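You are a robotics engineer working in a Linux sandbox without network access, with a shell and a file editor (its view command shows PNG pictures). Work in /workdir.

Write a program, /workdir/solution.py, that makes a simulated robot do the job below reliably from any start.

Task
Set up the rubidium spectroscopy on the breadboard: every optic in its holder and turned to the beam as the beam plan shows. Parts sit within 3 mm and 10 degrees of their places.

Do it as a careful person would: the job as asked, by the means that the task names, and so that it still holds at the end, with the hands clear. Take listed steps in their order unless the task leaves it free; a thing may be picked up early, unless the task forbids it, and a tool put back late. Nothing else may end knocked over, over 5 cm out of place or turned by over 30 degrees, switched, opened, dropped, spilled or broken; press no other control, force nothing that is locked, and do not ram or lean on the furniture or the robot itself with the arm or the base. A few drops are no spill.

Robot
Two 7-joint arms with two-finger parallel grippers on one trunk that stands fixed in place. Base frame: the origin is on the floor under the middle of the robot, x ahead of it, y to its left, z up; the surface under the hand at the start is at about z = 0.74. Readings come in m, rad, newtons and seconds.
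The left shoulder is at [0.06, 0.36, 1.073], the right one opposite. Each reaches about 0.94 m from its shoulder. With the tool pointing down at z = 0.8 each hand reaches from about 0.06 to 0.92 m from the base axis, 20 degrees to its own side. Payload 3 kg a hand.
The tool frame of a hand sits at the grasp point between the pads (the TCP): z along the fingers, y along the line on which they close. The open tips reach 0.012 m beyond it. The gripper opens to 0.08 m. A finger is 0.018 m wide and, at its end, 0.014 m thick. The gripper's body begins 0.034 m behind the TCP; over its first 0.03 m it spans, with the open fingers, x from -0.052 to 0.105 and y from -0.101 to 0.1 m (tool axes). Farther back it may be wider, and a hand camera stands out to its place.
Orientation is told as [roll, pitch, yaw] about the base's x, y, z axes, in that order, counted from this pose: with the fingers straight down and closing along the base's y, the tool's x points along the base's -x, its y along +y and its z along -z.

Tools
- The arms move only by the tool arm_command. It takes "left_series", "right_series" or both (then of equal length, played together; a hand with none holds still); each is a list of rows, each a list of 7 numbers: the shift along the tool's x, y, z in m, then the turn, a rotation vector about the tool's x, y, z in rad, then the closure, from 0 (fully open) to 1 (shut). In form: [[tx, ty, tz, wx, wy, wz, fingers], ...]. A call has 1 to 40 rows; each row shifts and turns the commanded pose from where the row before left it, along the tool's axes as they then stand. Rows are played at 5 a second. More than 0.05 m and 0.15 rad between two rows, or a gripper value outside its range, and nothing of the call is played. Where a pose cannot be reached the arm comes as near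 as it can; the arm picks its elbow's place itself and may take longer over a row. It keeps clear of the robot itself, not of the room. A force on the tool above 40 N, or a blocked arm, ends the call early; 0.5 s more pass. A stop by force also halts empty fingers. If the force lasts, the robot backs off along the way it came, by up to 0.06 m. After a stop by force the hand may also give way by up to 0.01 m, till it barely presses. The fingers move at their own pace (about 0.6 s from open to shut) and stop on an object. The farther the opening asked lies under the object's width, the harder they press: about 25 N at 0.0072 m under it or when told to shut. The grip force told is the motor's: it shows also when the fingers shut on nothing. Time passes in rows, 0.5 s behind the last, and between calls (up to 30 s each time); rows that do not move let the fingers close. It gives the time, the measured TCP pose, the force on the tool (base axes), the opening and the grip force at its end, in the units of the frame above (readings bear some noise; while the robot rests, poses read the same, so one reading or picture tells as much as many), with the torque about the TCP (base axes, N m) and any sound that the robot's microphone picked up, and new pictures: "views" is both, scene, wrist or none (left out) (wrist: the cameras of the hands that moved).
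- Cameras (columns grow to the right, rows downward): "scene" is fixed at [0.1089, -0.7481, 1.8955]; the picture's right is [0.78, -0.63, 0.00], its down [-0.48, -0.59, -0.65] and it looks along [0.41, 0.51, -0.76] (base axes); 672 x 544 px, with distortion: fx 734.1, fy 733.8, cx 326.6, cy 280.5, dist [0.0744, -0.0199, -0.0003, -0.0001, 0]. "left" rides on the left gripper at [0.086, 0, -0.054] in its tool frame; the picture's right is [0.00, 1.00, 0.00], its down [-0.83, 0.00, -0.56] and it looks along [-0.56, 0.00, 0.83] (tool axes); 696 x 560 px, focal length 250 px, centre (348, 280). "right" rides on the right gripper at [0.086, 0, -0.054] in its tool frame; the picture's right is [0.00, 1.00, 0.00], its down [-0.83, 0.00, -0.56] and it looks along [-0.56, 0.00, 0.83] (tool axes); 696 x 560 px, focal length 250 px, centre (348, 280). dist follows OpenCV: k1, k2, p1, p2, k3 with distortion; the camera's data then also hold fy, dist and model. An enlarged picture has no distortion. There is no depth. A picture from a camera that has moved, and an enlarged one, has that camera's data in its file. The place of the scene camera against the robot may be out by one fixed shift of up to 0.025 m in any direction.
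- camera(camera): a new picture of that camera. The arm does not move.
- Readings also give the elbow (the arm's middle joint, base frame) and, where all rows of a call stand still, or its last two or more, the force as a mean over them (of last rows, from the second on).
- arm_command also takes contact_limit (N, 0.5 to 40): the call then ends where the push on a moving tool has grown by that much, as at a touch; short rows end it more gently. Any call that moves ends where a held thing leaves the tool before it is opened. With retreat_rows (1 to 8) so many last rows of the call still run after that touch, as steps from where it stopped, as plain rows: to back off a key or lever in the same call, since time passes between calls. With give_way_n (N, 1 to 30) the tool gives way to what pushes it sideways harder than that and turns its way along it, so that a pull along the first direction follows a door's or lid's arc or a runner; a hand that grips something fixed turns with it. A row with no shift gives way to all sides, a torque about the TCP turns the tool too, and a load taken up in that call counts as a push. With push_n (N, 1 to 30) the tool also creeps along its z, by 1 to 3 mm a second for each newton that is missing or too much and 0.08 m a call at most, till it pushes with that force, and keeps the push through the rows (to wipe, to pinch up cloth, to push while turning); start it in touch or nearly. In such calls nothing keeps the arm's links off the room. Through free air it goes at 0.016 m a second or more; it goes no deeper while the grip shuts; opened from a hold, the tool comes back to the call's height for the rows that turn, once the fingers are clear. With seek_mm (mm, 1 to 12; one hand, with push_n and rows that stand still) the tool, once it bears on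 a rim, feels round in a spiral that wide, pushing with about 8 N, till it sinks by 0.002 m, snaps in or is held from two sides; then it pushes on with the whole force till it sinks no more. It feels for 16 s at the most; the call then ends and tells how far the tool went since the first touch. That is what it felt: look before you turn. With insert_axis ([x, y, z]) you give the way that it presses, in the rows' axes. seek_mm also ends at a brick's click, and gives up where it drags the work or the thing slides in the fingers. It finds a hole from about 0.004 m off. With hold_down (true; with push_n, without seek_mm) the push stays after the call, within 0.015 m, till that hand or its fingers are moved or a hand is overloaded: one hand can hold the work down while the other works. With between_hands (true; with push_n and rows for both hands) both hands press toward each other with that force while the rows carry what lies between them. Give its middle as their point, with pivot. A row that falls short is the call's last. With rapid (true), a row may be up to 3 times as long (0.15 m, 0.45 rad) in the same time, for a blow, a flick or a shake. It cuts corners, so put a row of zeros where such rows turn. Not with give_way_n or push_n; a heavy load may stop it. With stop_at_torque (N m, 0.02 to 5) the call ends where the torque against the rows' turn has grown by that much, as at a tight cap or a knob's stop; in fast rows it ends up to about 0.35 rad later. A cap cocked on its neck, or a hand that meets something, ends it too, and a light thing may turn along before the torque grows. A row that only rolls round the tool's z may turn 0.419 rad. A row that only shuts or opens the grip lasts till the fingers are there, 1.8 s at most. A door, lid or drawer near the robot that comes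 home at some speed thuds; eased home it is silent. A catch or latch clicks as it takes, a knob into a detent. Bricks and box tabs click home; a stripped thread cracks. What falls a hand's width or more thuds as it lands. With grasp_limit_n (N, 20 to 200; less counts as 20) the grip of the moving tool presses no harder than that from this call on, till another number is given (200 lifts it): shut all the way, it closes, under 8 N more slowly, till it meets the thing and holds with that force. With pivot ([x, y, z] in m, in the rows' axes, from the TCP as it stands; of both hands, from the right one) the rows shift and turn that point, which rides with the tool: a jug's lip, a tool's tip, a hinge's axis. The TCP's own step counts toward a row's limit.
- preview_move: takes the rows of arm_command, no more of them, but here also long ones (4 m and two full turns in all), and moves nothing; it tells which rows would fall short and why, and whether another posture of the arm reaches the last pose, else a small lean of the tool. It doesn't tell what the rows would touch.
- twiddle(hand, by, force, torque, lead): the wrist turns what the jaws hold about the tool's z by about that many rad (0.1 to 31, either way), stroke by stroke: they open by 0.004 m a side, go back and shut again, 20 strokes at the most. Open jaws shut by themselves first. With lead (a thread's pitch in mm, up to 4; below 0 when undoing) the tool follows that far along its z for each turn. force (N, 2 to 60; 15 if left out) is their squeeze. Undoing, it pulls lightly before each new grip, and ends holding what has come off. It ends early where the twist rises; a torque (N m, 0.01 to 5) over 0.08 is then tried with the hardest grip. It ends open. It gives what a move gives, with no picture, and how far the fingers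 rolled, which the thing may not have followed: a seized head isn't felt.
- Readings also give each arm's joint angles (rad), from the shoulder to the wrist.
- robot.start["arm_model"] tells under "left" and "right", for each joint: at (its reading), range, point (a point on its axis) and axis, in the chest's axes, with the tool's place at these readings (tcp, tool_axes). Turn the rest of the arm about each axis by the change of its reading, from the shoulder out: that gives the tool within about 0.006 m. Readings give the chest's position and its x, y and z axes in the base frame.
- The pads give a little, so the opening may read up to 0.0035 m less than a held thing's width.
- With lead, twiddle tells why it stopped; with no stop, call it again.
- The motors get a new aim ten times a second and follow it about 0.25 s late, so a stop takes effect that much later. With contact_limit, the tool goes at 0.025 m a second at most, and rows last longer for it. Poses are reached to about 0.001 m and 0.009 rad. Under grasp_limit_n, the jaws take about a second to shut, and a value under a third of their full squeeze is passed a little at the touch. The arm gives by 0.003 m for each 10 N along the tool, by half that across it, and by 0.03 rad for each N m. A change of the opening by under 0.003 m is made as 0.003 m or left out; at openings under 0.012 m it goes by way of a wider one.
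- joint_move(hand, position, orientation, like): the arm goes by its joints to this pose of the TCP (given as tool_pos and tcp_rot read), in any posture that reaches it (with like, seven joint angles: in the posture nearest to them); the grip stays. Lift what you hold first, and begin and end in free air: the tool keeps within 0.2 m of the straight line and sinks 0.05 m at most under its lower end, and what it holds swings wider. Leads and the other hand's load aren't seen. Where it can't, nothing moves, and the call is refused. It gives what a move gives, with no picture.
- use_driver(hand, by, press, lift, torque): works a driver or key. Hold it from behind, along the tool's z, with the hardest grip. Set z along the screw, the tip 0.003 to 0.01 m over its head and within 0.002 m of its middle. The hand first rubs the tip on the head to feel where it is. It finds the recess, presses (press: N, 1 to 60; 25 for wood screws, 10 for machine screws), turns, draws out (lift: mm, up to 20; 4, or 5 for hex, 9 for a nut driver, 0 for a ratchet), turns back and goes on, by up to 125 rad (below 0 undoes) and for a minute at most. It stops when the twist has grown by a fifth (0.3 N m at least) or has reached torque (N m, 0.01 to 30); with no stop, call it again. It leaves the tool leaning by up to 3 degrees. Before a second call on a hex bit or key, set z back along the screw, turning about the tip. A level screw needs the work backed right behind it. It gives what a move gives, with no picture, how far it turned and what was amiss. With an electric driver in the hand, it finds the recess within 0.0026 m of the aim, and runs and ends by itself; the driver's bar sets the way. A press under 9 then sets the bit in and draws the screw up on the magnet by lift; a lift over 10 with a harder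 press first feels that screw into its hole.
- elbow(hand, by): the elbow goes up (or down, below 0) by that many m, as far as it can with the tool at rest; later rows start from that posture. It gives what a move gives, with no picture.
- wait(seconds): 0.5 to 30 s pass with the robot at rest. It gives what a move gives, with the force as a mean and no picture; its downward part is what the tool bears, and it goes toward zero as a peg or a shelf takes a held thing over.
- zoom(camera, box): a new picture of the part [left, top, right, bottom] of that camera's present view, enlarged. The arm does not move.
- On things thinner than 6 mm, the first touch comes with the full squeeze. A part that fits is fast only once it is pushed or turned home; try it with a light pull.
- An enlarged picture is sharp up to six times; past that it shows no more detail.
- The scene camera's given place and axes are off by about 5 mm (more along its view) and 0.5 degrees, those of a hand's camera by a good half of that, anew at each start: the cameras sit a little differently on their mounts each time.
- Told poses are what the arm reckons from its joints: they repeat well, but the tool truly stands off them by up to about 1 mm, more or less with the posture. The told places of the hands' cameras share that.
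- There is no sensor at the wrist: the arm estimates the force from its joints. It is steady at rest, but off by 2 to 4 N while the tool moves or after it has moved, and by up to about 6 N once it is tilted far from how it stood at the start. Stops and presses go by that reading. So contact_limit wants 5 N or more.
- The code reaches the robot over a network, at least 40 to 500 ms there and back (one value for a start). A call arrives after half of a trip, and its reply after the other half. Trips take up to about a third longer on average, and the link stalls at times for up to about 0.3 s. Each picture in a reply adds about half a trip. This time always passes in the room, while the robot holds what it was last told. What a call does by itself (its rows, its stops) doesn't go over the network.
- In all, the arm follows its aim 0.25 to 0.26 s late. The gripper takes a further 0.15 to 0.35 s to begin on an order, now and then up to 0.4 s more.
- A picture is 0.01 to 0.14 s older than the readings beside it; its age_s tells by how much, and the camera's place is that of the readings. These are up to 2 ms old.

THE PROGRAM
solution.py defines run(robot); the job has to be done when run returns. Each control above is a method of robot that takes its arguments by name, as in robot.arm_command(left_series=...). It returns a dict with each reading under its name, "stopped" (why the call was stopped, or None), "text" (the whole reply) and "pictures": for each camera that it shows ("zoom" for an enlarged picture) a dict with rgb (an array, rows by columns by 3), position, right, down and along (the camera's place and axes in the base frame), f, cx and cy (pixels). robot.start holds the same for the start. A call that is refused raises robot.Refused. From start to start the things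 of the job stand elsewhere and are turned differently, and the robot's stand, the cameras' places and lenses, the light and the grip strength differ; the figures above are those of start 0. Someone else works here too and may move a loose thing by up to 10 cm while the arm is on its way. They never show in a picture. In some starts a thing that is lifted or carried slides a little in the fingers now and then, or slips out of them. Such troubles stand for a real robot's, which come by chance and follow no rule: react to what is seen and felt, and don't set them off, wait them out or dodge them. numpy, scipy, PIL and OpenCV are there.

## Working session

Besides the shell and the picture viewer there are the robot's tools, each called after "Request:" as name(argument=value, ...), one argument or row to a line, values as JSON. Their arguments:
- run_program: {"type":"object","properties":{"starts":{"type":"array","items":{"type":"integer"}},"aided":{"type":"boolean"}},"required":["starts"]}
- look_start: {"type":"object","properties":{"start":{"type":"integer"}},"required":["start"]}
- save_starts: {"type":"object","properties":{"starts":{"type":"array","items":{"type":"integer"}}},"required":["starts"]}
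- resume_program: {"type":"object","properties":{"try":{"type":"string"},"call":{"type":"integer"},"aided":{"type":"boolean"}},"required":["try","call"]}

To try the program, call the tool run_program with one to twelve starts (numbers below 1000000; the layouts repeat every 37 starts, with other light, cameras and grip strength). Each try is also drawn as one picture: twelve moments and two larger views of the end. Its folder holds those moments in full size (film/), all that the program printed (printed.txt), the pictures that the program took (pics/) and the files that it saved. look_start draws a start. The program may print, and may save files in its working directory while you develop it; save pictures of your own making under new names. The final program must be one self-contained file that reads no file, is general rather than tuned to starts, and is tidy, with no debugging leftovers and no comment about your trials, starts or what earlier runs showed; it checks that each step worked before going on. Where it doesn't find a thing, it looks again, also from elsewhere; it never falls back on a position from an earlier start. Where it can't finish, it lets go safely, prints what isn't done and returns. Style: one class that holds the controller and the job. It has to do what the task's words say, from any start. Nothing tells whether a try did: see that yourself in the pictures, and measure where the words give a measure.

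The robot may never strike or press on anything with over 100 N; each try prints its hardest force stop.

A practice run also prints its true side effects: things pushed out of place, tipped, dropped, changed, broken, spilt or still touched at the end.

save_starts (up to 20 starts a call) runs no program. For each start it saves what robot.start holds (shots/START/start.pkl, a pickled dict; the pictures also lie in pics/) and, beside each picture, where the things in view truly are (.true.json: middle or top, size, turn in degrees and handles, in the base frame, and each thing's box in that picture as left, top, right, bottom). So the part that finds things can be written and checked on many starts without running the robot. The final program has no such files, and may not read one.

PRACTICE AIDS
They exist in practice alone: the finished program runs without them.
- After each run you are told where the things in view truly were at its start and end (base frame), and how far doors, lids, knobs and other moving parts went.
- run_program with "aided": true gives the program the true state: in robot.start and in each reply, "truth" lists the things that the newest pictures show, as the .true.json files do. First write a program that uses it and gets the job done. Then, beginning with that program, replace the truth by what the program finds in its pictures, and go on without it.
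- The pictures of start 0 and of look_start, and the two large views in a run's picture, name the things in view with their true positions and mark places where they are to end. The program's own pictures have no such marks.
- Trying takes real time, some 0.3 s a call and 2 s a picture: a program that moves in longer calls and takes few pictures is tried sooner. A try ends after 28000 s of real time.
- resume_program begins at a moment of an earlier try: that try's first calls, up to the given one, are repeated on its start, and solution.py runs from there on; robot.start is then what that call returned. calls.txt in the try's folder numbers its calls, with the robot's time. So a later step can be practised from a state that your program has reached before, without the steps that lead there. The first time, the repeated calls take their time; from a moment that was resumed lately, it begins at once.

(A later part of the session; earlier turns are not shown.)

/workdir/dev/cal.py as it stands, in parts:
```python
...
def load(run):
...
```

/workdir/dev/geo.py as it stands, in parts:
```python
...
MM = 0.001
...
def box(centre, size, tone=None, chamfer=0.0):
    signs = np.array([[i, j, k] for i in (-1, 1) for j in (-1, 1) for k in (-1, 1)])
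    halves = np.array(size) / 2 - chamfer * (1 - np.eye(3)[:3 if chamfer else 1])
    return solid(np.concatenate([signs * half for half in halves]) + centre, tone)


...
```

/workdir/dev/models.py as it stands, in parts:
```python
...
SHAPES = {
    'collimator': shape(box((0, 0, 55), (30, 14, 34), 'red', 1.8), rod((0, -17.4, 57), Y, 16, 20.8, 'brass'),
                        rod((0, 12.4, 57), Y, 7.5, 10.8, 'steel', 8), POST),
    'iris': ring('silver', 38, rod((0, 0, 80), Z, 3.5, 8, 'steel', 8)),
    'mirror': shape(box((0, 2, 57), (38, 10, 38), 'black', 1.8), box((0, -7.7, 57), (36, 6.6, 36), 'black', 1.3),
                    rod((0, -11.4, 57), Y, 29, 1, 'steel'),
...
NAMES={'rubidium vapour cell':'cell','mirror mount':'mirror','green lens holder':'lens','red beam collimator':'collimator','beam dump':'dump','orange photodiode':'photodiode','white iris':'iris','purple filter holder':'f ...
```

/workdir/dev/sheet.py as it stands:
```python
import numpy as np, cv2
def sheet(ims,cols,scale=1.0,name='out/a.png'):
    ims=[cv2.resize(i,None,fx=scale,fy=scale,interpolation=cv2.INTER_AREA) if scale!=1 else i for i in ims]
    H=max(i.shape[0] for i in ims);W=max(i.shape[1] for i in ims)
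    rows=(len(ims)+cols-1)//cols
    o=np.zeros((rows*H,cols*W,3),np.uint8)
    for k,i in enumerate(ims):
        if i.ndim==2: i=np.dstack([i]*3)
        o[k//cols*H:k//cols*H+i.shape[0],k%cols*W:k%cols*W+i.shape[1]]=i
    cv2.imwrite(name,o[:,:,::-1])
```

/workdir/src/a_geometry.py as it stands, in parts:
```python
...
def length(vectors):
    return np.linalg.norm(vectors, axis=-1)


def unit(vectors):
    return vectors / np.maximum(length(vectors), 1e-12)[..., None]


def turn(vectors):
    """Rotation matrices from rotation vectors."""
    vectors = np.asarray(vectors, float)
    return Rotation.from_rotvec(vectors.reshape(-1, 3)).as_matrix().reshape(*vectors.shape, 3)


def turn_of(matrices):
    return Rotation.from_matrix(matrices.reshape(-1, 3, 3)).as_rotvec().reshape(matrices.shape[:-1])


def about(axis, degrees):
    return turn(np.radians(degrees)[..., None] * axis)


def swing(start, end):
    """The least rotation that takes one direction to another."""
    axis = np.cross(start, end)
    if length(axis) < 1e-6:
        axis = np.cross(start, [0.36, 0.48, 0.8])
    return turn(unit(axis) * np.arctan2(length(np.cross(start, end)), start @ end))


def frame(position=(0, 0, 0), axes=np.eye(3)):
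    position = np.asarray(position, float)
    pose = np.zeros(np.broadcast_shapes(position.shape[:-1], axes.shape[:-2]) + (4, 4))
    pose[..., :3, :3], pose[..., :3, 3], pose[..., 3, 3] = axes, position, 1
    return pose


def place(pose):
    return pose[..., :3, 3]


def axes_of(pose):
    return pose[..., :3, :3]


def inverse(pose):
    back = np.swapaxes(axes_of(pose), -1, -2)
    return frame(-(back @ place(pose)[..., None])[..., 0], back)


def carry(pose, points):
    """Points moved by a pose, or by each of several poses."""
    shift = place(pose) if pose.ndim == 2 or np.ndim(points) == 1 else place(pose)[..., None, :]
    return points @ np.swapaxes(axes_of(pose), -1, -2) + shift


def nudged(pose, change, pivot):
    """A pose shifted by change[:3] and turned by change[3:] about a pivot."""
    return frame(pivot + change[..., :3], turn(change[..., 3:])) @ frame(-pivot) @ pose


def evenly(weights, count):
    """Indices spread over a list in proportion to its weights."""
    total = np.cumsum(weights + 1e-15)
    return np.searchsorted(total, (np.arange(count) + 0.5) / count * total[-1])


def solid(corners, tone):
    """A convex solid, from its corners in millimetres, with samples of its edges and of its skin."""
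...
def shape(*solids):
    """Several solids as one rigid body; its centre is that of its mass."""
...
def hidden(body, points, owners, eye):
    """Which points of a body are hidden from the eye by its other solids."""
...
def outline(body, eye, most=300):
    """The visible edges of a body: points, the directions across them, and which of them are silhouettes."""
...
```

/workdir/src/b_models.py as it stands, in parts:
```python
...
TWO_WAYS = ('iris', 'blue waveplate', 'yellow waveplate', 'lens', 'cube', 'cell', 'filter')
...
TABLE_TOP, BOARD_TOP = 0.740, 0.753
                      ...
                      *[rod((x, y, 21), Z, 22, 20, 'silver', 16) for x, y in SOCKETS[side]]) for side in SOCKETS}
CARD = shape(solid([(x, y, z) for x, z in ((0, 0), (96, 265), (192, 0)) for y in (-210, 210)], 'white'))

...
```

View /workdir/out/a.png

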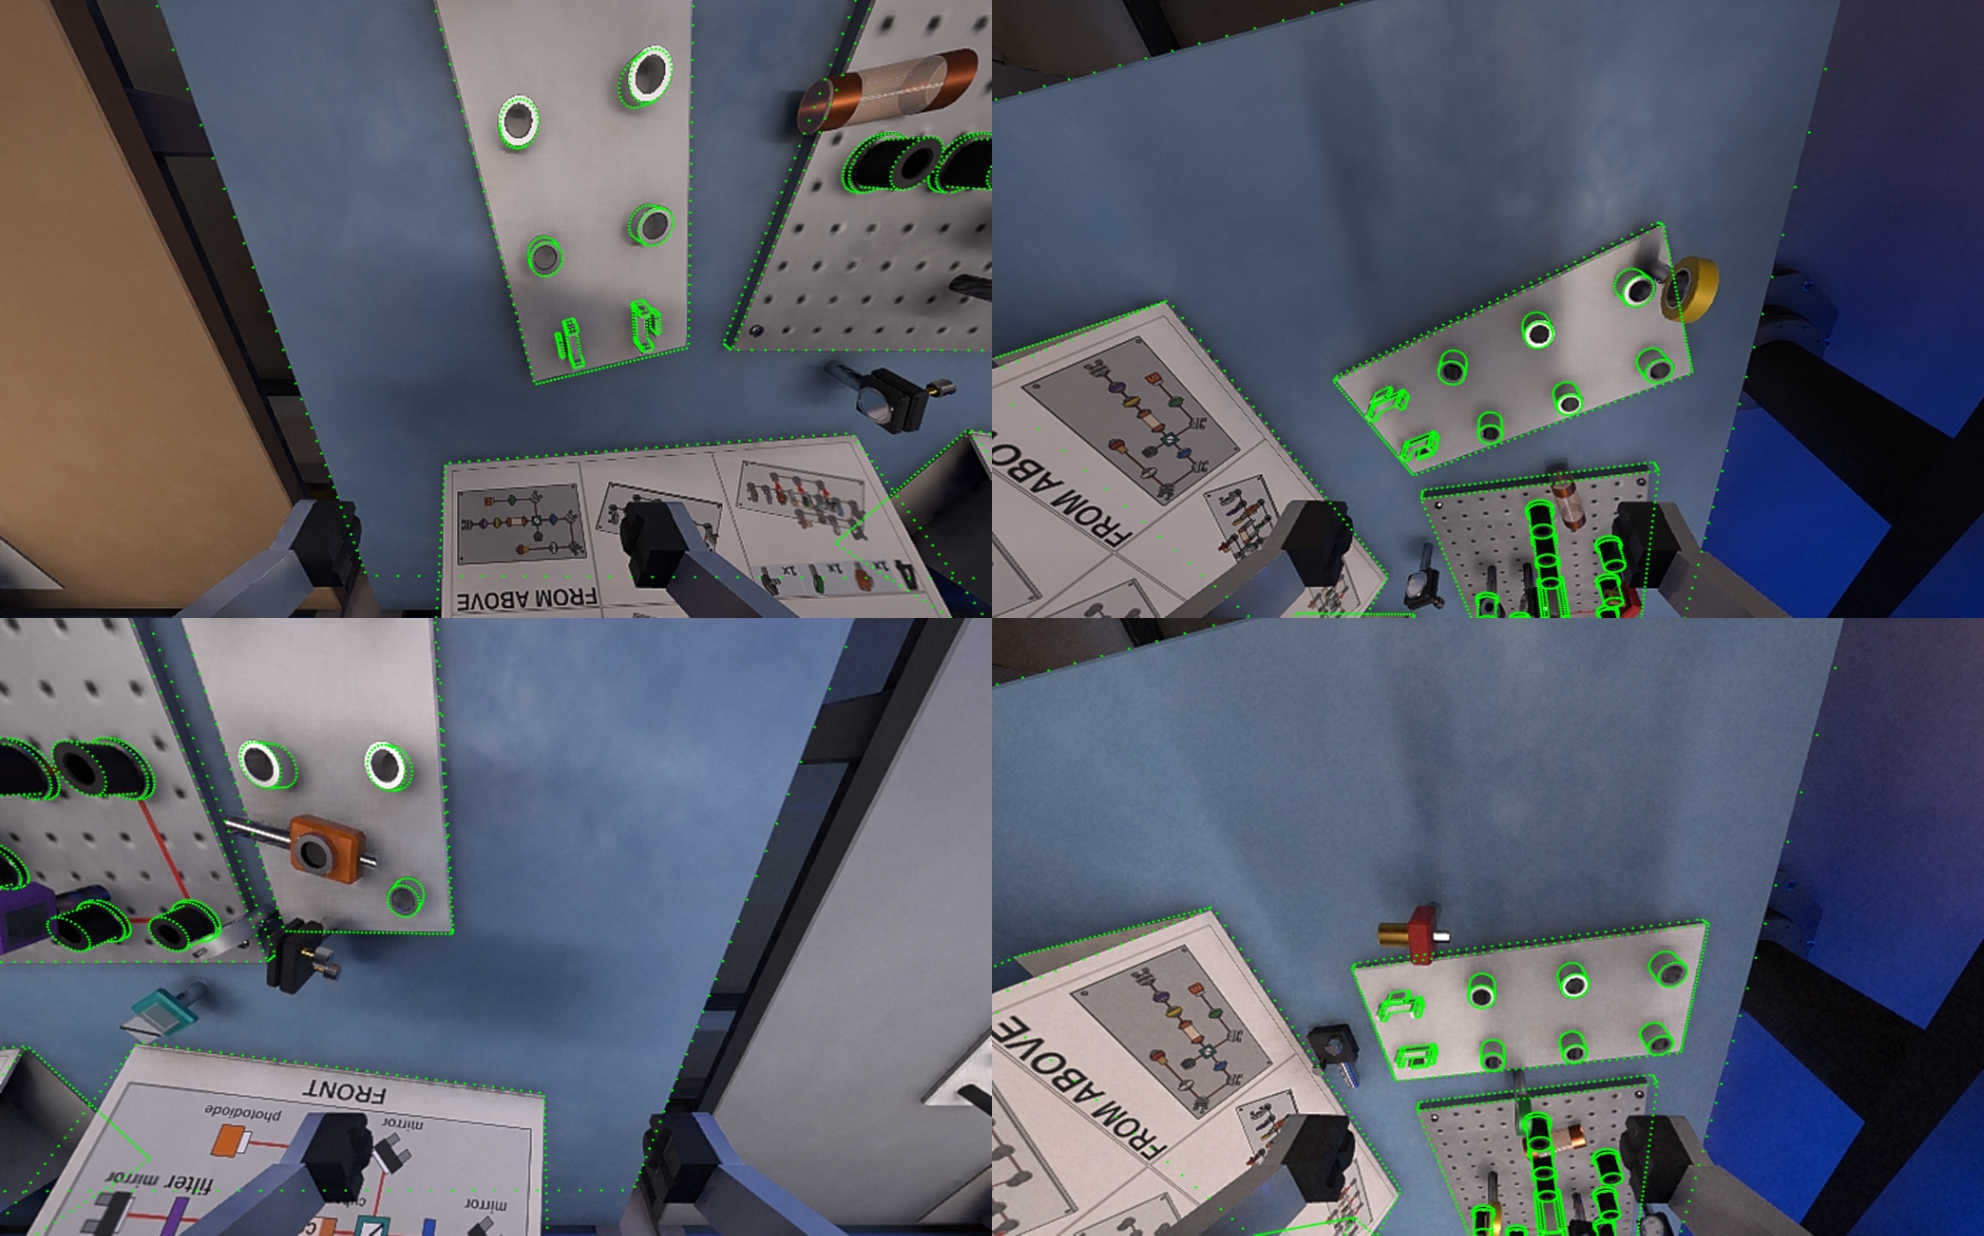

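```bash
cd /workdir && cat > src/c_vision.py <<'E'


# ---------------------------------------------------------------- pictures

def project(view, points):
    """Pixels and depths of base-frame points in a view."""
    local = (points - place(view.pose)) @ axes_of(view.pose)
    depth = np.maximum(local[..., 2], 1e-3)
    return local[..., :2] / depth[..., None] * view.f + view.centre, depth


def sample(image, pixels, border=0.0):
    flat = pixels.reshape(-1, 2).astype(np.float32)
    grid = np.resize(flat, (len(flat) // 1024 + 1, 1024, 2))
    values = cv2.remap(image, grid, None, cv2.INTER_LINEAR, borderValue=(border,) * 4)
    return values.reshape(-1, *image.shape[2:])[:len(flat)].reshape(pixels.shape[:-1] + image.shape[2:])


def blur(image, sigma):
    return cv2.GaussianBlur(image, (0, 0), sigma)


def paint(canvas, view, pose, solids, value):
    """Draws solids into a canvas of the view's size."""
    for one in solids:
        pixels, depth = project(view, carry(pose, one.corners))
        if depth.min() < 0.01:
            pixels, depth = project(view, carry(pose, np.r_[one.corners, one.edges[:, :3], one.skin[:, :3]]))
        if (depth >= 0.01).sum() > 2:
            cv2.fillConvexPoly(canvas, cv2.convexHull(pixels[depth >= 0.01].round().astype(np.int32)), value)


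def develop(picture, mount, blockers):
    """A view from a picture; blockers are the poses and solids of the hand that hides some of it."""
    left, _, right = np.linalg.svd(np.array([picture['right'], picture['down'], picture['along']]).T)
    told = frame(picture['position'], left @ right)
    rgb = picture['rgb'].astype(np.float32)
    view = Record(told=told, pose=told @ mount, f=picture['f'], centre=np.array([picture['cx'], picture['cy']]) - 0.5,
                  log=blur(np.log(rgb + 14), 0.9), shade=None)
    covered = np.zeros(rgb.shape[:2], np.uint8)
    for pose, solids in blockers:
        paint(covered, view, pose, solids, 1)
    view.open = 1 - cv2.dilate(covered, np.ones((int(view.f / 20),) * 2, np.uint8))
    return view


def shades(view):
    red, green, blue = cv2.split(view.log)
    return np.dstack([(red + green + blue) / 3, red - green, blue - green])


def likeness(shade, tone):
    """How well each pixel agrees with a colour, from 0 to 1."""
    bright, *chroma = TONES[tone]
    strength = np.hypot(*chroma)
    way = np.array(chroma) / strength if strength > 0.25 else np.array([-0.5, 0.87])
    spreads = {'steel': 0.6, 'black': 0.35, 'grey': 0.3, 'silver': 0.35}.get(tone, 0.55), \
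        0.11 + 0.2 * strength, 0.06 + 0.1 * strength
    basis = np.array([[1, 0, 0], [0, *way], [0, -way[1], way[0]]]) / np.array(spreads)[:, None]
    apart = cv2.transform(shade, np.c_[basis, -basis @ TONES[tone]])
    if tone == 'black':
        apart[..., 0] = np.maximum(apart[..., 0], 0)
    return np.exp(-0.5 * cv2.transform(apart * apart, np.ones((1, 3))))


def explain(view, fixtures):
    """Works out a view's colours and where it shows nothing but the bare table, board or stands."""
    label = np.zeros(view.open.shape, np.uint8)
    floors = ('table', 'board', 'white')
    for thing in fixtures:
        if thing.body is not CARD:
            paint(label, view, thing.pose, thing.body.solids[:1], 1 + floors.index(thing.body.tones[0]))
    for thing in fixtures:
        paint(label, view, thing.pose, thing.body.solids[0 if thing.body is CARD else 1:], 0)
    view.bare = cv2.erode(view.open * (label > 0), np.ones((3, 3), np.uint8))
    apart = shades(view) - np.array([(0, 0, 0)] + [TONES[floor] for floor in floors], np.float32)[label]
    seen = apart[::4, ::4][view.bare[::4, ::4] > 0]
    light = np.median(seen, 0) if len(seen) > 20 else np.median(apart[::4, ::4], (0, 1))
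    view.shade = shades(view) - light
    apart -= light
    small, local = apart[::4, ::4], np.zeros_like(apart[::4, ::4])
    for _ in range(3):
        weight = view.bare[::4, ::4] / (1 + (((small - local) / np.float32([0.25, 0.06, 0.07])) ** 2).sum(2)) ** 2
        for floor in (1, 2, 3):
            own = (label[::4, ::4] == floor)
            share = (weight * own).astype(np.float32)
            sigma = view.f / 50
            local[own] = (blur(small * share[..., None], sigma) / (blur(share, sigma) + 0.003)[..., None])[own]
    apart -= np.repeat(np.repeat(local, 4, 0), 4, 1)[:len(label), :label.shape[1]]
    apart /= np.float32([0.28, 0.06, 0.07])
    view.plain = np.exp(-0.5 * cv2.transform(apart * apart, np.ones((1, 3))))


def evidence(view, kind, others):
    """Maps of how far each pixel speaks for each of an optic's colours, with the other optics masked out."""
    free = view.bare.copy()
    for other in others:
        paint(free, view, other.pose, [one for one in other.body.solids if one.tone != 'glass'], 0)
    free = cv2.erode(free, np.ones((2, 2), np.uint8)).astype(np.float32)
    maps = []
    for tone in palette(kind):
        like = likeness(view.shade, tone)
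        maps.append(free * (like - view.plain) / (like + view.plain + 0.1))
    return Record(pose=view.pose, f=view.f, centre=view.centre, log=view.log, open=view.open, free=free,
                  maps=np.array(maps))


def shows(view, point, margin=0.015):
    """Is a point in the picture, with some room round it, and not behind the hand?"""
    pixels, depth = project(view, point + margin * np.r_[[[0, 0, 0]], axes_of(view.pose).T[:2], -axes_of(view.pose).T[:2]])
    return depth[0] > 0.03 and sample(view.open, pixels).sum() >= 4


def best_views(views, point, most=6):
    near = [view for view in views if shows(view, point)]
    return sorted(near, key=lambda view: length(place(view.pose) - point) / view.f)[:most]


# ---------------------------------------------------------------- matching models to pictures

SIGHTS = unit(np.array([[np.cos(2.4 * k), np.sin(2.4 * k), np.tan(np.arcsin((k + 0.5) / 100 - 1))] for k in range(200)]))


def palette(kind):
    return sorted(set(SHAPES[kind].tones) - {'glass'})


@lru_cache(None)
def aspects(kind):
    """An optic's visible skin and outline as seen along each of SIGHTS."""
    body, table = SHAPES[kind], []
    skin, owner = (rows[body.tones[body.skin_owner] != 'glass'] for rows in (body.skin, body.skin_owner))
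    for sight in SIGHTS:
        eye = body.centre + 0.25 * sight
        area = skin[:, 6] * np.maximum((skin[:, 3:6] * unit(eye - skin[:, :3])).sum(1), 0)
        front = area > 0
        area[front] *= ~hidden(body, skin[front, :3], owner[front], eye)
        spots = evenly(area, 60)
        points, across, rim = outline(body, eye, 200)
        edges = evenly(rim + 0.3, 60)
        table.append((skin[spots, :3], np.searchsorted(palette(kind), body.tones[owner[spots]]), area.sum(),
                      points[edges], across[edges]))
    spots, tones, area, points, across = map(np.array, zip(*table))
    return Record(spots=spots, tones=tones, area=area / area.mean(), points=points, across=across)


@lru_cache(None)
def resting_ways(kind):
    """The poses, other than upright, in which an optic can lie on a flat top, with its centre over the origin."""
    body = SHAPES[kind]
    hull = ConvexHull(body.corners)
    gaps = -(hull.equations[:, :3] @ body.centre + hull.equations[:, 3])
    feet = body.centre + hull.equations[:, :3] * gaps[:, None]
    stable = np.flatnonzero((feet @ hull.equations[:, :3].T + hull.equations[:, 3]).max(1) < 1e-5)
    downs, ways = [] if kind == 'cell' else [-Z], []
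    for face in stable[np.argsort(gaps[stable])]:
        down = hull.equations[face, :3]
        twins = [down, down * (-1, -1, 1)] if kind in TWO_WAYS else [down]
        if all(twin @ other < 0.85 for twin in twins for other in downs):
            downs.append(down)
            ways.append(frame(Z * gaps[face], swing(down, -Z)) @ frame(-body.centre))
    return np.array(ways[:1 if kind == 'cell' else 6])


def rate(kind, poses, clues, reach):
    """How well an optic in each of the poses agrees with the colours and edges of the pictures."""
    seen, total, weight = aspects(kind), 0.0, 0.0
    for clue in clues:
        eye = carry(inverse(poses), place(clue.pose)) - SHAPES[kind].centre
        sight = (eye @ SIGHTS.T).argmax(1)
        size = np.array(clue.free.shape[::-1])
        column, row = np.moveaxis(project(clue, carry(poses, seen.spots[sight]))[0].round().astype(int).clip(0, size - 1), -1, 0)
        inside = (row > 0) & (column > 0) & (row < size[1] - 1) & (column < size[0] - 1)
        colour = (clue.maps[seen.tones[sight], row, column] * inside).mean(1) * np.sqrt(seen.area[sight])
        inner, outer = (project(clue, carry(poses, seen.points[sight] + side * reach * seen.across[sight]))[0]
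                        for side in (-1, 1))
        step = ((sample(clue.log, inner) - sample(clue.log, outer)) ** 2).sum(2)
        free = sample(clue.free, inner) * sample(clue.open, outer)
        edge = (free * (step / (step + 0.08) - 0.3)).mean(1) / 0.7
        sharpness = min(clue.f / length(eye).mean(), 1500.0)
        total = total + sharpness * (colour + edge) / 2
        weight = weight + sharpness * (0.2 + 0.8 * free.mean(1))
    return total / (weight + 500)


def edges_near(view, pixels, normals, spread):
    """How far the picture's edges lie from the pixels along their normals, and how sure that is."""
    reach = int(np.ceil(2.5 * np.median(spread))) + 2
    steps = np.arange(-reach, reach + 1.0)
    profile = sample(view.log, pixels[:, None] + normals[:, None] * steps[:, None], np.nan)
    slope = np.nan_to_num(length(profile[:, 2:] - profile[:, :-2]))
    before, here, after = slope[:, :-2], slope[:, 1:-1], slope[:, 2:]
    peak = (here > before) & (here >= after)
    at = steps[2:-2] + peak * 0.5 * (before - after) / np.minimum(before - 2 * here + after, -1e-6)
    weight = peak * here ** 2 / (here ** 2 + 0.15 ** 2) * np.exp(-0.5 * (at / spread[:, None]) ** 2)
    total = weight.sum(1)
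    return (weight * at).sum(1) / (total + 1e-9), total / (total + 0.3) * sample(view.open, pixels)


def refine(body, pose, views, slack, scales=(2, 2, 1.2, 1.2, 0.7, 0.7, 0.4, 0.4), axes=np.eye(3)):
    """Pulls a body's outline onto the edges in the views. Slack: how far it may shift and turn along the axes."""
    change, pivot, fitted, support = np.zeros(6), carry(pose, body.centre), pose, 0.0
    spring = np.kron(np.eye(2), axes) / np.array(slack)
    for scale in scales:
        stiffness = spring @ spring.T
        pull, trust = -stiffness @ change, []
        for view in views:
            points, across, rim = outline(body, carry(inverse(fitted), place(view.pose)))
            points, across = carry(fitted, points), across @ axes_of(fitted).T
            pixels, depth = project(view, points)
            stride = (project(view, points + across * 1e-4)[0] - pixels) / 1e-4
            offset, sure = edges_near(view, pixels, unit(stride), np.clip(scale * MM * view.f / depth, 0.8, 25))
            sure *= depth > 0.02
            trust.append(sure[sample(view.open, pixels) > 0])
            lever = np.c_[across, np.cross(points - pivot - change[:3], across)]
            weight = sure * np.where(rim, 0.2, 0.1) / (scale * MM + depth / view.f) ** 2
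            stiffness += lever.T @ (lever * weight[:, None])
            pull += lever.T @ (weight * offset / np.maximum(length(stride), 1))
        change += 1.3 * np.linalg.solve(stiffness, pull)
        fitted, trust = nudged(pose, change, pivot), np.concatenate([[0.0], *trust])
        support = trust.mean()
    return fitted, support


def grid_over(xs, ys, z):
    return np.stack(np.broadcast_arrays(xs[:, None], ys, z), -1)


def top_view(views, images, points, least=0.5):
    """The mean of the views' images at the given points."""
    total = count = 0.0
    for view, image in zip(views, images):
        pixels = project(view, points)[0]
        seen = sample(view.open, pixels)
        total, count = total + sample(image, pixels) * seen, count + seen
    return (total / (count + least)).astype(np.float32)


def best_match(picture, points, stencil, turns):
    """The place and turn at which a stencil (x, y and weight of each of its points) best matches a top view."""
    cell, found = length(points[1, 0] - points[0, 0]), []
    half = int(length(stencil[:, :2]).max() / cell) + 1
    for degrees in turns:
        kernel = np.zeros((2 * half + 1,) * 2, np.float32)
        cells = (stencil[:, :2] @ about(Z, degrees)[:2, :2].T / cell).round().astype(int) + half
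        np.add.at(kernel, tuple(cells.T), stencil[:, 2] / np.abs(stencil[:, 2]).sum())
        match = cv2.filter2D(picture, -1, kernel, borderType=cv2.BORDER_CONSTANT)
        found.append((match.max(), degrees, np.unravel_index(match.argmax(), match.shape)))
    score, degrees, index = max(found)
    return frame(points[index], about(Z, degrees)), score


def find_board(views):
    """The board's pose, from the red beam lines drawn on it."""
    points = grid_over(np.arange(0.25, 1.1, 0.002), np.arange(-0.6, 0.6, 0.002), BOARD_TOP)
    redness = [np.clip(view.log[..., 0] - view.log[..., 1:].max(2), 0, 0.4) for view in views]
    red = top_view(views, redness, points)
    lines = np.concatenate([np.linspace(a, b, int(length(np.subtract(a, b)))) for a, b in BEAM_LINES]) * MM
    return best_match(blur(red, 1.5) - blur(red, 5), points, np.c_[lines, np.ones(len(lines))], range(-20, 21))


def find_holes(view, board, reach):
    """The board's threaded holes that a view shows clearly, with their pixels; reach is in millimetres."""
    pixels, depth = project(view, carry(board, HOLES))
    steep = np.abs(unit(carry(board, HOLES) - place(view.pose))[:, 2])
    clear = (sample(cv2.erode(view.open, np.ones((31, 31), np.uint8), borderValue=0), pixels) > 0)
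    half, inner = 2 * reach + 16, 2 * reach
    steps = np.arange(-half, half + 1) * MM / 2
    circle = length(np.moveaxis(np.mgrid[-15:16, -15:16], 0, -1)).round() == 14
    grey, found = view.log.mean(2), []
    for hole in HOLES[clear & (view.f / depth * steep > 500)]:
        patch = sample(grey, project(view, carry(board, hole + grid_over(steps, steps, 0.0)))[0])
        dark = blur(patch, 6) - blur(patch, 2.4)
        i, j = np.add(np.unravel_index(dark[16:-16, 16:-16].argmax(), (2 * inner + 1,) * 2), 16)
        if max(abs(i - half), abs(j - half)) < inner and dark[i, j] > 0.08 \
                and patch[i - 15:i + 16, j - 15:j + 16][circle].std() < 0.11:
            fine = [0.5 * (a - c) / (a - 2 * b + c) for a, b, c in (dark[i - 1:i + 2, j], dark[i, j - 1:j + 2])]
            spot = hole + np.r_[np.add(fine, (i, j)) - half, 0] * MM / 2
            found.append([*hole, *project(view, carry(board, spot))[0]])
    return np.array(found).reshape(-1, 5)


def calibrate(views, board):
    """Corrects the board's pose and the cameras' mounts until the holes agree in all views."""
    def unpack(values):
        mounts = {side: frame(six[:3], turn(six[3:])) for side, six in ((1, values[:6]), (-1, values[6:12]))}
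        for view in views:
            view.pose = view.told @ mounts[view.side]
        return board @ frame([*values[12:14], 0], turn(Z * values[14])), mounts

    def misses(values):
        pose, rows = unpack(values)[0], []
        for view, holes in sightings:
            pixels, depth = project(view, carry(pose, holes[:, :3]))
            rows.append(((pixels - holes[:, 3:]) * depth[:, None] / view.f / MM).ravel())
        return np.concatenate(rows + [values[:12] / 0.008])

    values = np.zeros(15)
    for reach in (11, 7, 4):
        pose = unpack(values)[0]
        sightings = [(view, find_holes(view, pose, reach)) for view in views]
        values = least_squares(misses, values, loss='soft_l1', f_scale=0.3, x_scale=0.001).x
    agreeing = (length(misses(values)[:-12].reshape(-1, 2)) < 1).sum()
    return *unpack(values), agreeing


def outline_stencil(inside, outside):
    """A stencil that is positive in one rectangle and negative in the rest of another (x0, x1, y0, y1)."""
    x, y = np.mgrid[outside[0]:outside[1]:0.002, outside[2]:outside[3]:0.002].reshape(2, -1)
    within = (x > inside[0]) & (x < inside[1]) & (y > inside[2]) & (y < inside[3])
    return np.c_[x, y, np.where(within, 1 / within.sum(), -1 / (~within).sum())]


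def find_furniture(views, board):
    """The stands beside the board and the cards behind it."""
    table = Record(body=TABLE, pose=board)
    for view in views:
        explain(view, [table, Record(body=BOARD, pose=board)])
    whiteness = [np.clip((view.shade[..., 1] + 0.16) / 0.1, 0, 1) * np.clip(view.shade[..., 0] / 0.4 + 1, 0, 1)
                 for view in views]
    found = []
    for side in (1, -1):
        searches = ((STANDS[side], 0.011, (-0.3, 0.25), (0.23, 0.6), (-0.145, 0.145, -0.066, 0.066),
                     (-0.16, 0.16, -0.081, 0.081), range(-40, 41, 2)),
                    (CARD, 0.0, (0.14, 0.5), (-0.1, 0.6), (0, 0.03, -0.21, 0.21),
                     (-0.02, 0.03, -0.23, 0.23), range(-20, 21, 2)))
        for body, height, xs, ys, inside, outside, turns in searches:
            points = place(board) * (1, 1, 0) + grid_over(np.arange(*xs, 0.003), np.sort(side * np.arange(*ys, 0.003)),
                                                          TABLE_TOP + height)
            pose, score = best_match(top_view(views, whiteness, points, 0.01), points,
                                     outline_stencil(inside, outside), turns)
            pose, _ = refine(body, frame(-Z * height) @ pose, views, (0.02, 0.02, 1e-4, 1e-3, 1e-3, 0.1),
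                             (4, 4, 3, 3, 2, 2, 1, 1))
            found.append(Record(body=body, pose=pose, side=side, score=score))
    return found
E
cat > dev/build.sh <<'E'
#!/bin/bash
cd /workdir; cat src/*.py > out/sol.py
E
chmod +x dev/build.sh; cat > dev/off.py <<'E'
import sys,pickle,time,os; sys.path[:0]=['/workdir/out','/workdir/dev']
os.system('/workdir/dev/build.sh')
from sol import *
from sheet import sheet
from models import NAMES
R0=np.diag([-1.,1,-1])
def hand_solids(g=80):
    return [box((0,0,-50),(48,208,32),'steel')]+[solid([(x,s*y,z) for x in(-10.5,10.5) for y,z in((g/2,12),(g/2+15,12),(g/2,-34),(g/2+27,-24),(g/2+27,-34))],'steel') for s in(-1,1)]
def survey(s):
    V=[]; L=pickle.load(open(f'/workdir/runs/007_start{s}/log.pkl','rb')); hs=hand_solids()
    for d in L:
        for h,p in d['pictures'].items():
            p['rgb']=cv2.imdecode(p['rgb'],1); st=d['state']
            tool=frame(st[h+'_tool_pos'],Rotation.from_euler('xyz',st[h+'_tcp_rot']).as_matrix()@R0)
            v=develop(p,np.eye(4),[(tool,hs)]); v.side=1 if h=='left' else -1; v.rgb=p['rgb']; V.append(v)
    T={}
    for d in L:
        for t in d.get('truth') or []: T[(t['name'],tuple(np.round(t['centre'],2)))]=t
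    return V,list(T.values())
def dr(v,b,P,im,k,col=(0,255,0),off=(0,0)):
    pts,ac,rim=outline(b,carry(inverse(P),place(v.pose)),1500); px,d=project(v,carry(P,pts))
    for p in px[d>0.02]: cv2.circle(im,tuple(np.round(((p-off+.5)*k-.5)*16).astype(int)),10,col,-1,cv2.LINE_AA,4)
E
cat > dev/t3.py <<'E'
from off import *
for s in range(12):
    V,T=survey(s); t0=time.time()
    B,sc=find_board(V); B2,mounts,n=calibrate(V,B); t1=time.time()
    F=find_furniture(V,B2); t2=time.time(); out=[]
    for f in F:
        c=carry(f.pose,np.array([.096 if f.body is CARD else 0,0,0])); t=min([t for t in T if t['name'] not in NAMES],key=lambda t:length(c[:2]-t['centre'][:2]))
        out.append(f"{f.score:.2f} {(1e3*(c[:2]-t['centre'][:2])).round().astype(int)} {np.degrees(turn_of(axes_of(f.pose))[2])-t['yaw']-90:.0f}")
    print(s,f'{sc:.3f}',(1e3*(place(B)-place(B2)))[:2].round(1),place(B2)[:2].round(4),n,f'{t1-t0:.1f} {t2-t1:.1f}',' | '.join(out))
    pickle.dump((B2,mounts,[(f.side,f.body is CARD,f.pose) for f in F]),open(f'out/f{s}.pkl','wb'))
E
python dev/t3.py
```

```text
0 0.052 [0.9 1.4] [ 0.6351 -0.0394] 464 2.9 2.1 0.39 [1 0] 0 | 0.42 [4 1] -0 | 0.40 [0 1] 0 | 0.42 [4 1] -0
1 0.041 [2.4 2. ] [ 0.5856 -0.09  ] 458 2.9 2.1 0.39 [1 0] -0 | 0.43 [5 0] 0 | 0.38 [1 0] 0 | 0.42 [5 0] 0
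2 0.043 [1.1 0.8] [ 0.5849 -0.0388] 463 2.9 2.1 0.40 [-1  1] 0 | 0.42 [3 1] 0 | 0.39 [1 1] 0 | 0.42 [5 2] -0
3 0.031 [-0.3  2.3] [ 0.6843 -0.0903] 483 3.4 2.5 0.37 [-1 -1] 0 | 0.43 [2 0] 0 | 0.41 [-1 -1] -0 | 0.43 [4 0] -0
4 0.031 [ 1.4 -0.6] [0.6846 0.1106] 502 2.5 1.6 0.38 [-1  0] 0 | 0.44 [2 0] -0 | 0.39 [0 1] -0 | 0.42 [3 1] -0
5 0.028 [ 3.3 -2.2] [0.7347 0.0602] 460 2.0 1.7 0.39 [0 0] -0 | 0.39 [ 3 -1] -0 | 0.38 [-1  1] -0 | 0.43 [4 1] 0
6 0.042 [2.4 1.9] [0.5856 0.1101] 517 2.2 1.6 0.38 [1 0] 0 | 0.40 [3 0] 0 | 0.40 [0 0] -0 | 0.42 [5 0] -0
7 0.040 [2.8 0.2] [0.6352 0.0598] 443 2.8 1.8 0.37 [0 0] 0 | 0.43 [4 0] 0 | 0.38 [0 0] -0 | 0.41 [4 0] -0
8 0.033 [ 4.7 -1.3] [ 0.6853 -0.0387] 448 2.1 1.6 0.39 [0 1] 0 | 0.42 [4 1] 0 | 0.42 [1 1] -0 | 0.41 [5 1] 0
9 0.038 [ 1.2 -2.3] [ 0.5848 -0.0397] 528 3.0 2.4 0.39 [0 0] -0 | 0.43 [ 3 -1] -0 | 0.36 [-1  1] -0 | 0.43 [ 4 -1] -0
10 0.039 [-0.8  1.6] [ 0.6348 -0.0396] 462 3.0 2.2 0.36 [0 1] -0 | 0.36 [3 1] -0 | 0.37 [0 0] 0 | 0.38 [5 0] -0
11 0.029 [2.8 2.5] [0.6852 0.0595] 518 3.1 2.2 0.37 [0 0] 0 | 0.42 [ 4 -1] 0 | 0.40 [-1 -1] 0 | 0.44 [4 0] -0
```

```bash
cd /workdir && cat >> dev/off.py <<'E'
def scene(s):
    V,T=survey(s); B,mounts,F=pickle.load(open(f'/workdir/out/f{s}.pkl','rb'))
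    for v in V: v.pose=v.told@mounts[v.side]
    fx=[Record(body=TABLE,pose=B),Record(body=BOARD,pose=B)]+[Record(body=CARD if c else STANDS[sd],pose=P,side=sd) for sd,c,P in F]
    return V,T,fx
E
cat > dev/t4.py <<'E'
from off import *
for s in (0,3,8):
    V,T,fx=scene(s)
    for f in fx[2:]:
        if f.body is not CARD: continue
        out=[]
        for rx in range(80,200,10):
            b=shape(solid([(x,y,z) for x,z in((0,0),(rx,265),(192,0)) for y in(-210,210)],'white'))
            P,q=refine(b,f.pose,V,(0.02,0.02,1e-4,1e-3,1e-3,0.1),(3,2,2,1,1)); out.append((round(q,2),rx,round((P[0,3]-f.pose[0,3])*1e3)))
        print(s,sorted(out)[::-1][:3])
E
python dev/t4.py
```

```text
0 [(np.float64(0.52), 140, 0), (np.float64(0.5), 150, -1), (np.float64(0.49), 130, 0)]
0 [(np.float64(0.57), 140, 0), (np.float64(0.57), 130, 0), (np.float64(0.55), 120, 0)]
3 [(np.float64(0.58), 150, -1), (np.float64(0.58), 140, 0), (np.float64(0.55), 130, 0)]
3 [(np.float64(0.57), 140, 0), (np.float64(0.57), 130, 0), (np.float64(0.56), 120, 0)]
8 [(np.float64(0.57), 140, 0), (np.float64(0.56), 150, 0), (np.float64(0.54), 130, 0)]
8 [(np.float64(0.51), 140, 0), (np.float64(0.51), 130, 0), (np.float64(0.5), 120, 0)]
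```

```bash
cd /workdir && sed -i 's/((0, 0), (96, 265), (192, 0))/((0, 0), (140, 265), (188, 0))/' src/b_models.py && cat >> src/c_vision.py <<'E'


def top_under(things, points, first_only=False):
    """The height of the highest solid under each point; with first_only, of the plates alone."""
    heights = np.full(len(points), TABLE_TOP)
    for thing in things:
        local = carry(inverse(thing.pose), points)
        for one in thing.body.solids[:1 if first_only else None]:
            low, high = one.corners.min(0), one.corners.max(0)
            over = ((local[:, :2] > low[:2]) & (local[:, :2] < high[:2])).all(1)
            heights[over] = np.maximum(heights[over], thing.pose[2, 3] + high[2])
    return heights


def hot_spots(kind, clues, xs, ys, count):
    """The places where the pictures show most of an optic's colours."""
    shares = np.bincount(aspects(kind).tones.ravel()) / aspects(kind).tones.size
    images = [blur(np.tensordot(shares, np.maximum(clue.maps, 0), 1).astype(np.float32), clue.f / 50) for clue in clues]
    levels = np.arange(0.752, 0.815, 0.012)
    volume = np.array([top_view(clues, images, grid_over(xs, ys, z), 1.0) for z in levels])
    best = volume.max(0)
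    peaks = np.argwhere((best == maximum_filter(best, 9)) & (best > 0.04))
    peaks = peaks[np.argsort(-best[tuple(peaks.T)])[:count]]
    return [np.array([xs[i], ys[j], levels[volume[:, i, j].argmax()]]) for i, j in peaks]


def improve(kind, pose, clues, spread, reach):
    """A random search for a better pose near the given one."""
    random, spread = np.random.default_rng(0), np.array(spread)
    for shrink in (1, 0.8, 0.6, 0.4):
        changes = random.normal(size=(120, 6)) * spread * shrink
        pivot = carry(pose, SHAPES[kind].centre)
        scores = rate(kind, nudged(pose, changes, pivot), clues, reach)
        pose = nudged(pose, changes[np.argsort(-scores)[:6]].mean(0), pivot)
    return pose


def settle(kind, pose, views, clues):
    """The best fit near a pose, as a sighting with its score."""
    upright = kind != 'cell' and pose[2, 2] > 0.995
    slack = (0.005, 0.005, 0.001, 0.01, 0.01, 0.3) if upright else (0.005, 0.005, 0.005, 0.2, 0.2, 0.3)
    pose, _ = refine(SHAPES[kind], pose, views, slack)
    return Record(kind=kind, body=SHAPES[kind], pose=pose, score=rate(kind, pose[None], clues, 0.0013)[0])


def search(kind, spot, views, clues, fixtures, seats):
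    """The best sighting of an optic near a spot: standing, lying or in one of the seats."""
    body, guesses = SHAPES[kind], []
    plates = [thing for thing in fixtures if thing.body is not CARD]
    steps = np.arange(-8, 9, 4) * MM
    points = spot + grid_over(steps, steps, 0.0).reshape(-1, 3)
    points[:, 2] = top_under(plates, points, True)
    turns = frame(axes=about(Z, np.arange(0, 180 if kind == 'cell' else 360, 20)))
    if kind != 'cell':
        standing = (frame(points)[:, None] @ turns @ frame(-body.centre * (1, 1, 0))).reshape(-1, 4, 4)
        standing[:, 2, 3] = top_under(plates, place(standing), True)
        guesses.append((standing, (0.002, 0.002, 0, 0, 0, 0.15)))
    near = [seat for seat in seats if seat.for_cell == (kind == 'cell') and length((place(seat.pose) - spot)[:2]) < 0.02]
    guesses += [(seat.pose @ turns, (0.0005, 0.0005, 0, 0, 0, 0.15)) for seat in near]
    for way in resting_ways(kind):
        lying = (frame(points[::2])[:, None] @ turns @ way).reshape(-1, 4, 4)
        guesses.append((lying, (0.003, 0.003, 0.003, 0.12, 0.12, 0.15)))
    ranked = []
    for poses, spread in guesses:
        scores = rate(kind, poses, clues, 0.003)
        first = scores.argmax()
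        apart = length(turn_of(axes_of(poses) @ axes_of(poses[first]).T)) > 1
        second = np.where(apart, scores, -1).argmax()
        ranked += [(scores[index], poses[index], spread) for index in (first, second)]
    ranked.sort(key=lambda guess: -guess[0])
    sightings = [settle(kind, improve(kind, pose, clues, spread, 0.002), views, clues)
                 for score, pose, spread in ranked[:4] if score > 0.6 * ranked[0][0]]
    return max(sightings, key=lambda sighting: sighting.score, default=None)
E
cat > dev/t5.py <<'E'
from off import *
for k in SHAPES: print(k,[ (-w[2,:3]).round(2).tolist() for w in resting_ways(k)])
ORDER=['collimator','photodiode','yellow waveplate','lens','cube','filter','blue waveplate','cell','mirror','dump','iris']
def tc(t): return np.array(t['centre'])
for s in map(int,sys.argv[1:]):
    V,T,fx=scene(s); t0=time.time()
    for v in V: explain(v,fx)
    B=fx[0].pose; xs=B[0,3]+np.arange(-.22,.34,.004); ys=B[1,3]+np.arange(-.62,.62,.004); found=[]
    print('start',s)
    for k in ORDER:
        t1=time.time()
        C=[evidence(v,k,found) for v in V]; t2=time.time()
        spots=hot_spots(k,C,xs,ys,{'mirror':8,'dump':4,'iris':4}.get(k,2)); t3=time.time(); res=[]
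        for p in spots:
            W=best_views(V,p); r=search(k,p,W,best_views(C,p),fx,[])
            if r: res.append(r)
        res.sort(key=lambda r:-r.score); found+=res[:4 if k=='mirror' else 1]; o=[]
        for r in res[:6]:
            c=carry(r.pose,(r.body.corners.min(0)+r.body.corners.max(0))/2); t=min([t for t in T if NAMES.get(t['name'])==k],key=lambda t:length(c-tc(t)))
            e=length(c-tc(t))*1e3; yaw=np.degrees(np.arctan2(r.pose[1,0],r.pose[0,0]))-t['yaw']; m=180 if k in TWO_WAYS else 360
            o.append(f"{r.score:.2f}"+(f"[{e:.0f}mm {(yaw+m/2)%m-m/2:.0f}° tilt{np.degrees(np.arccos(r.pose[2,2])):.0f}/{t['tilt']}]" if e<30 else 'x'))
        print(' ',k[:6],*o,f't {t2-t1:.1f} {t3-t2:.1f} {time.time()-t3:.1f}')
E
python dev/t5.py 3 0
```

```text
collimator [[-1.0, -0.0, -0.0], [1.0, -0.0, -0.0], [-0.74, 0.68, -0.0], [0.74, 0.68, -0.0], [-0.0, 0.98, -0.21], [-0.11, -0.91, -0.4]]
iris [[-0.0, -1.0, -0.0], [-0.97, -0.0, -0.23], [0.0, 0.0, 1.0]]
mirror [[-0.0, -1.0, -0.0], [-0.99, -0.12, -0.0], [0.99, -0.12, -0.0], [-0.29, 0.91, -0.29], [-0.79, 0.54, -0.3], [0.45, 0.77, 0.45]]
dump [[0.99, -0.0, -0.13], [-0.99, -0.0, -0.13], [-0.0, 0.98, -0.21], [-0.0, -0.99, -0.12], [-0.0, -0.22, 0.98], [-0.0, 0.53, 0.85]]
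blue waveplate [[-0.0, 1.0, -0.0], [0.98, -0.0, -0.22], [-0.2, -0.0, 0.98]]
yellow waveplate [[-0.0, 1.0, -0.0], [0.98, -0.0, -0.22], [-0.2, -0.0, 0.98]]
lens [[-0.0, 1.0, -0.0], [0.98, -0.0, -0.22], [-0.2, -0.0, 0.98]]
cube [[-0.96, -0.0, 0.27], [-0.0, -0.96, 0.27], [0.66, -0.66, 0.36], [-0.66, -0.66, 0.36], [-0.65, -0.65, -0.38], [0.65, -0.65, -0.38]]
cell [[-0.0, 0.87, -0.5]]
filter [[-0.0, -1.0, 0.03], [1.0, -0.0, -0.0], [0.0, 0.0, 1.0]]
photodiode [[-0.0, 1.0, -0.0], [1.0, -0.0, -0.0], [-1.0, -0.0, -0.0], [0.71, 0.71, -0.0], [-0.71, 0.71, -0.0], [-0.0, -1.0, -0.0]]
start 3
  collim 0.58[1mm -1° tilt0/0] 0.18x t 0.2 0.4 0.7
  photod 0.54[2mm 1° tilt92/90] 0.13x t 0.1 0.4 0.9
  yellow 0.54[1mm 2° tilt0/0] 0.25x t 0.1 0.4 0.5
  lens 0.26x 0.22x t 0.1 0.4 0.7
  cube 0.45[1mm -0° tilt0/0] t 0.1 0.3 0.5
  filter 0.30x 0.29x t 0.2 0.4 0.7
  blue w 0.10x 0.08x t 0.1 0.4 0.5
  cell 0.35[9mm 0° tilt67/15] 0.27[5mm -0° tilt56/15] t 0.1 0.3 0.2
  mirror 0.51[2mm -0° tilt0/0] 0.47[1mm 0° tilt0/0] 0.22[6mm -68° tilt0/0] 0.15[8mm -62° tilt0/0] 0.11x 0.11x t 0.1 0.6 3.6
  dump 0.48[1mm -0° tilt0/0] 0.28x -0.08x t 0.1 0.5 1.5
  iris 0.43[4mm 0° tilt0/0] 0.09x 0.02x -0.03x t 0.1 0.4 1.3
start 0
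  collim 0.53[1mm 1° tilt0/0] 0.21x t 0.2 0.3 1.1
  photod 0.49[1mm -2° tilt0/0] 0.04x t 0.1 0.3 0.8
  yellow 0.59[0mm 0° tilt1/0] 0.27x t 0.1 0.3 0.8
  lens 0.29x 0.19x t 0.1 0.2 0.8
  cube 0.44[1mm -0° tilt0/0] 0.13x t 0.1 0.2 0.8
  filter 0.26x 0.17x t 0.1 0.2 0.5
  blue w 0.47[1mm -1° tilt0/0] 0.25x t 0.1 0.2 0.6
  cell 0.58[1mm 0° tilt64/0] 0.07[27mm 86° tilt49/0] t 0.1 0.2 0.2
  mirror 0.52[2mm -1° tilt0/0] 0.50[1mm -0° tilt0/0] 0.11x 0.08x 0.03x t 0.2 0.3 2.4
  dump 0.16x 0.04x 0.02x -0.01x t 0.1 0.2 1.2
  iris 0.29[5mm 1° tilt0/0] 0.05x 0.03x t 0.2 0.2 0.7
```

```bash
cd /workdir && python - <<'E'
s=open('src/c_vision.py').read()
s=s.replace("""    shares = np.bincount(aspects(kind).tones.ravel()) / aspects(kind).tones.size
""","""    shares = np.bincount(aspects(kind).tones.ravel()) * np.array([length(TONES[tone][1:]) ** 2 + 0.02 * (tone != 'steel')
                                                                  for tone in palette(kind)])
    shares /= shares.sum()
""")
open('src/c_vision.py','w').write(s)
E
sed -i '/^for k in SHAPES/d' dev/t5.py; python dev/t5.py 3 0 | cut -c1-200; cat > dev/t6.py <<'E'
from off import *
s=int(sys.argv[1]); V,T,fx=scene(s); ims=[]
for i in map(int,sys.argv[2].split(',')):
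    v=V[i]; explain(v,fx); ims.append(v.rgb[:420])
    ims.append(np.uint8(np.dstack([v.plain,v.plain,v.plain*0.5+0.5*(1-v.bare)])*255)[:420])
    k,t=sys.argv[3:5]; c=evidence(v,k,[]); ims.append(np.uint8(127+127*c.maps[palette(k).index(t)])[:420])
sheet(ims,3,.9)
E
python dev/t6.py 0 1,3,8 mirror black
```

```text
start 3
  collim 0.58[1mm -1° tilt0/0] t 0.3 0.6 0.7
  photod 0.52[1mm 1° tilt91/90] 0.13x t 0.2 0.6 1.3
  yellow 0.54[1mm 2° tilt0/0] -0.01x t 0.1 0.6 0.3
  lens 0.42[1mm -1° tilt0/0] 0.26x t 0.1 0.4 0.7
  cube 0.45[1mm -0° tilt0/0] t 0.1 0.4 0.4
  filter 0.46[1mm 0° tilt0/0] 0.32x t 0.2 0.4 0.5
  blue w 0.51[1mm 1° tilt0/0] 0.08x t 0.1 0.4 0.4
  cell 0.35[9mm 0° tilt67/15] 0.27[5mm -0° tilt56/15] t 0.1 0.3 0.2
  mirror 0.55[2mm -1° tilt0/0] 0.52[1mm 0° tilt0/0] 0.51[2mm -0° tilt0/0] 0.47[1mm 0° tilt0/0] 0.10x t 0.1 0.6 2.6
  dump 0.48[1mm -0° tilt0/0] 0.26x -0.05x t 0.1 0.5 1.4
  iris 0.42[4mm 0° tilt0/0] 0.11x 0.05x -0.03x t 0.1 0.4 1.1
start 0
  collim 0.53[1mm 1° tilt0/0] t 0.1 0.2 0.4
  photod 0.49[1mm -2° tilt0/0] 0.06x t 0.1 0.2 0.8
  yellow 0.59[0mm 0° tilt1/0] t 0.1 0.2 0.3
  lens 0.49[1mm 1° tilt0/0] 0.12x t 0.1 0.2 0.6
  cube 0.44[1mm -0° tilt0/0] t 0.1 0.3 0.5
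  filter 0.48[0mm -2° tilt0/0] 0.17x t 0.1 0.2 0.6
  blue w 0.47[1mm -1° tilt0/0] 0.25x t 0.1 0.2 0.6
  cell 0.58[1mm 0° tilt64/0] 0.07[27mm 86° tilt49/0] t 0.1 0.2 0.2
  mirror 0.53[2mm -1° tilt88/90] 0.52[2mm -1° tilt0/0] 0.50[1mm -0° tilt0/0] 0.38[1mm -0° tilt0/0] 0.08x 0.03x t 0.2 0.2 3.1
  dump 0.43[2mm 10° tilt0/0] 0.07[25mm 91° tilt78/0] 0.07[27mm -101° tilt76/0] 0.04x t 0.1 0.3 2.1
  iris 0.29[5mm 1° tilt0/0] 0.09x 0.03x t 0.2 0.3 0.8
```

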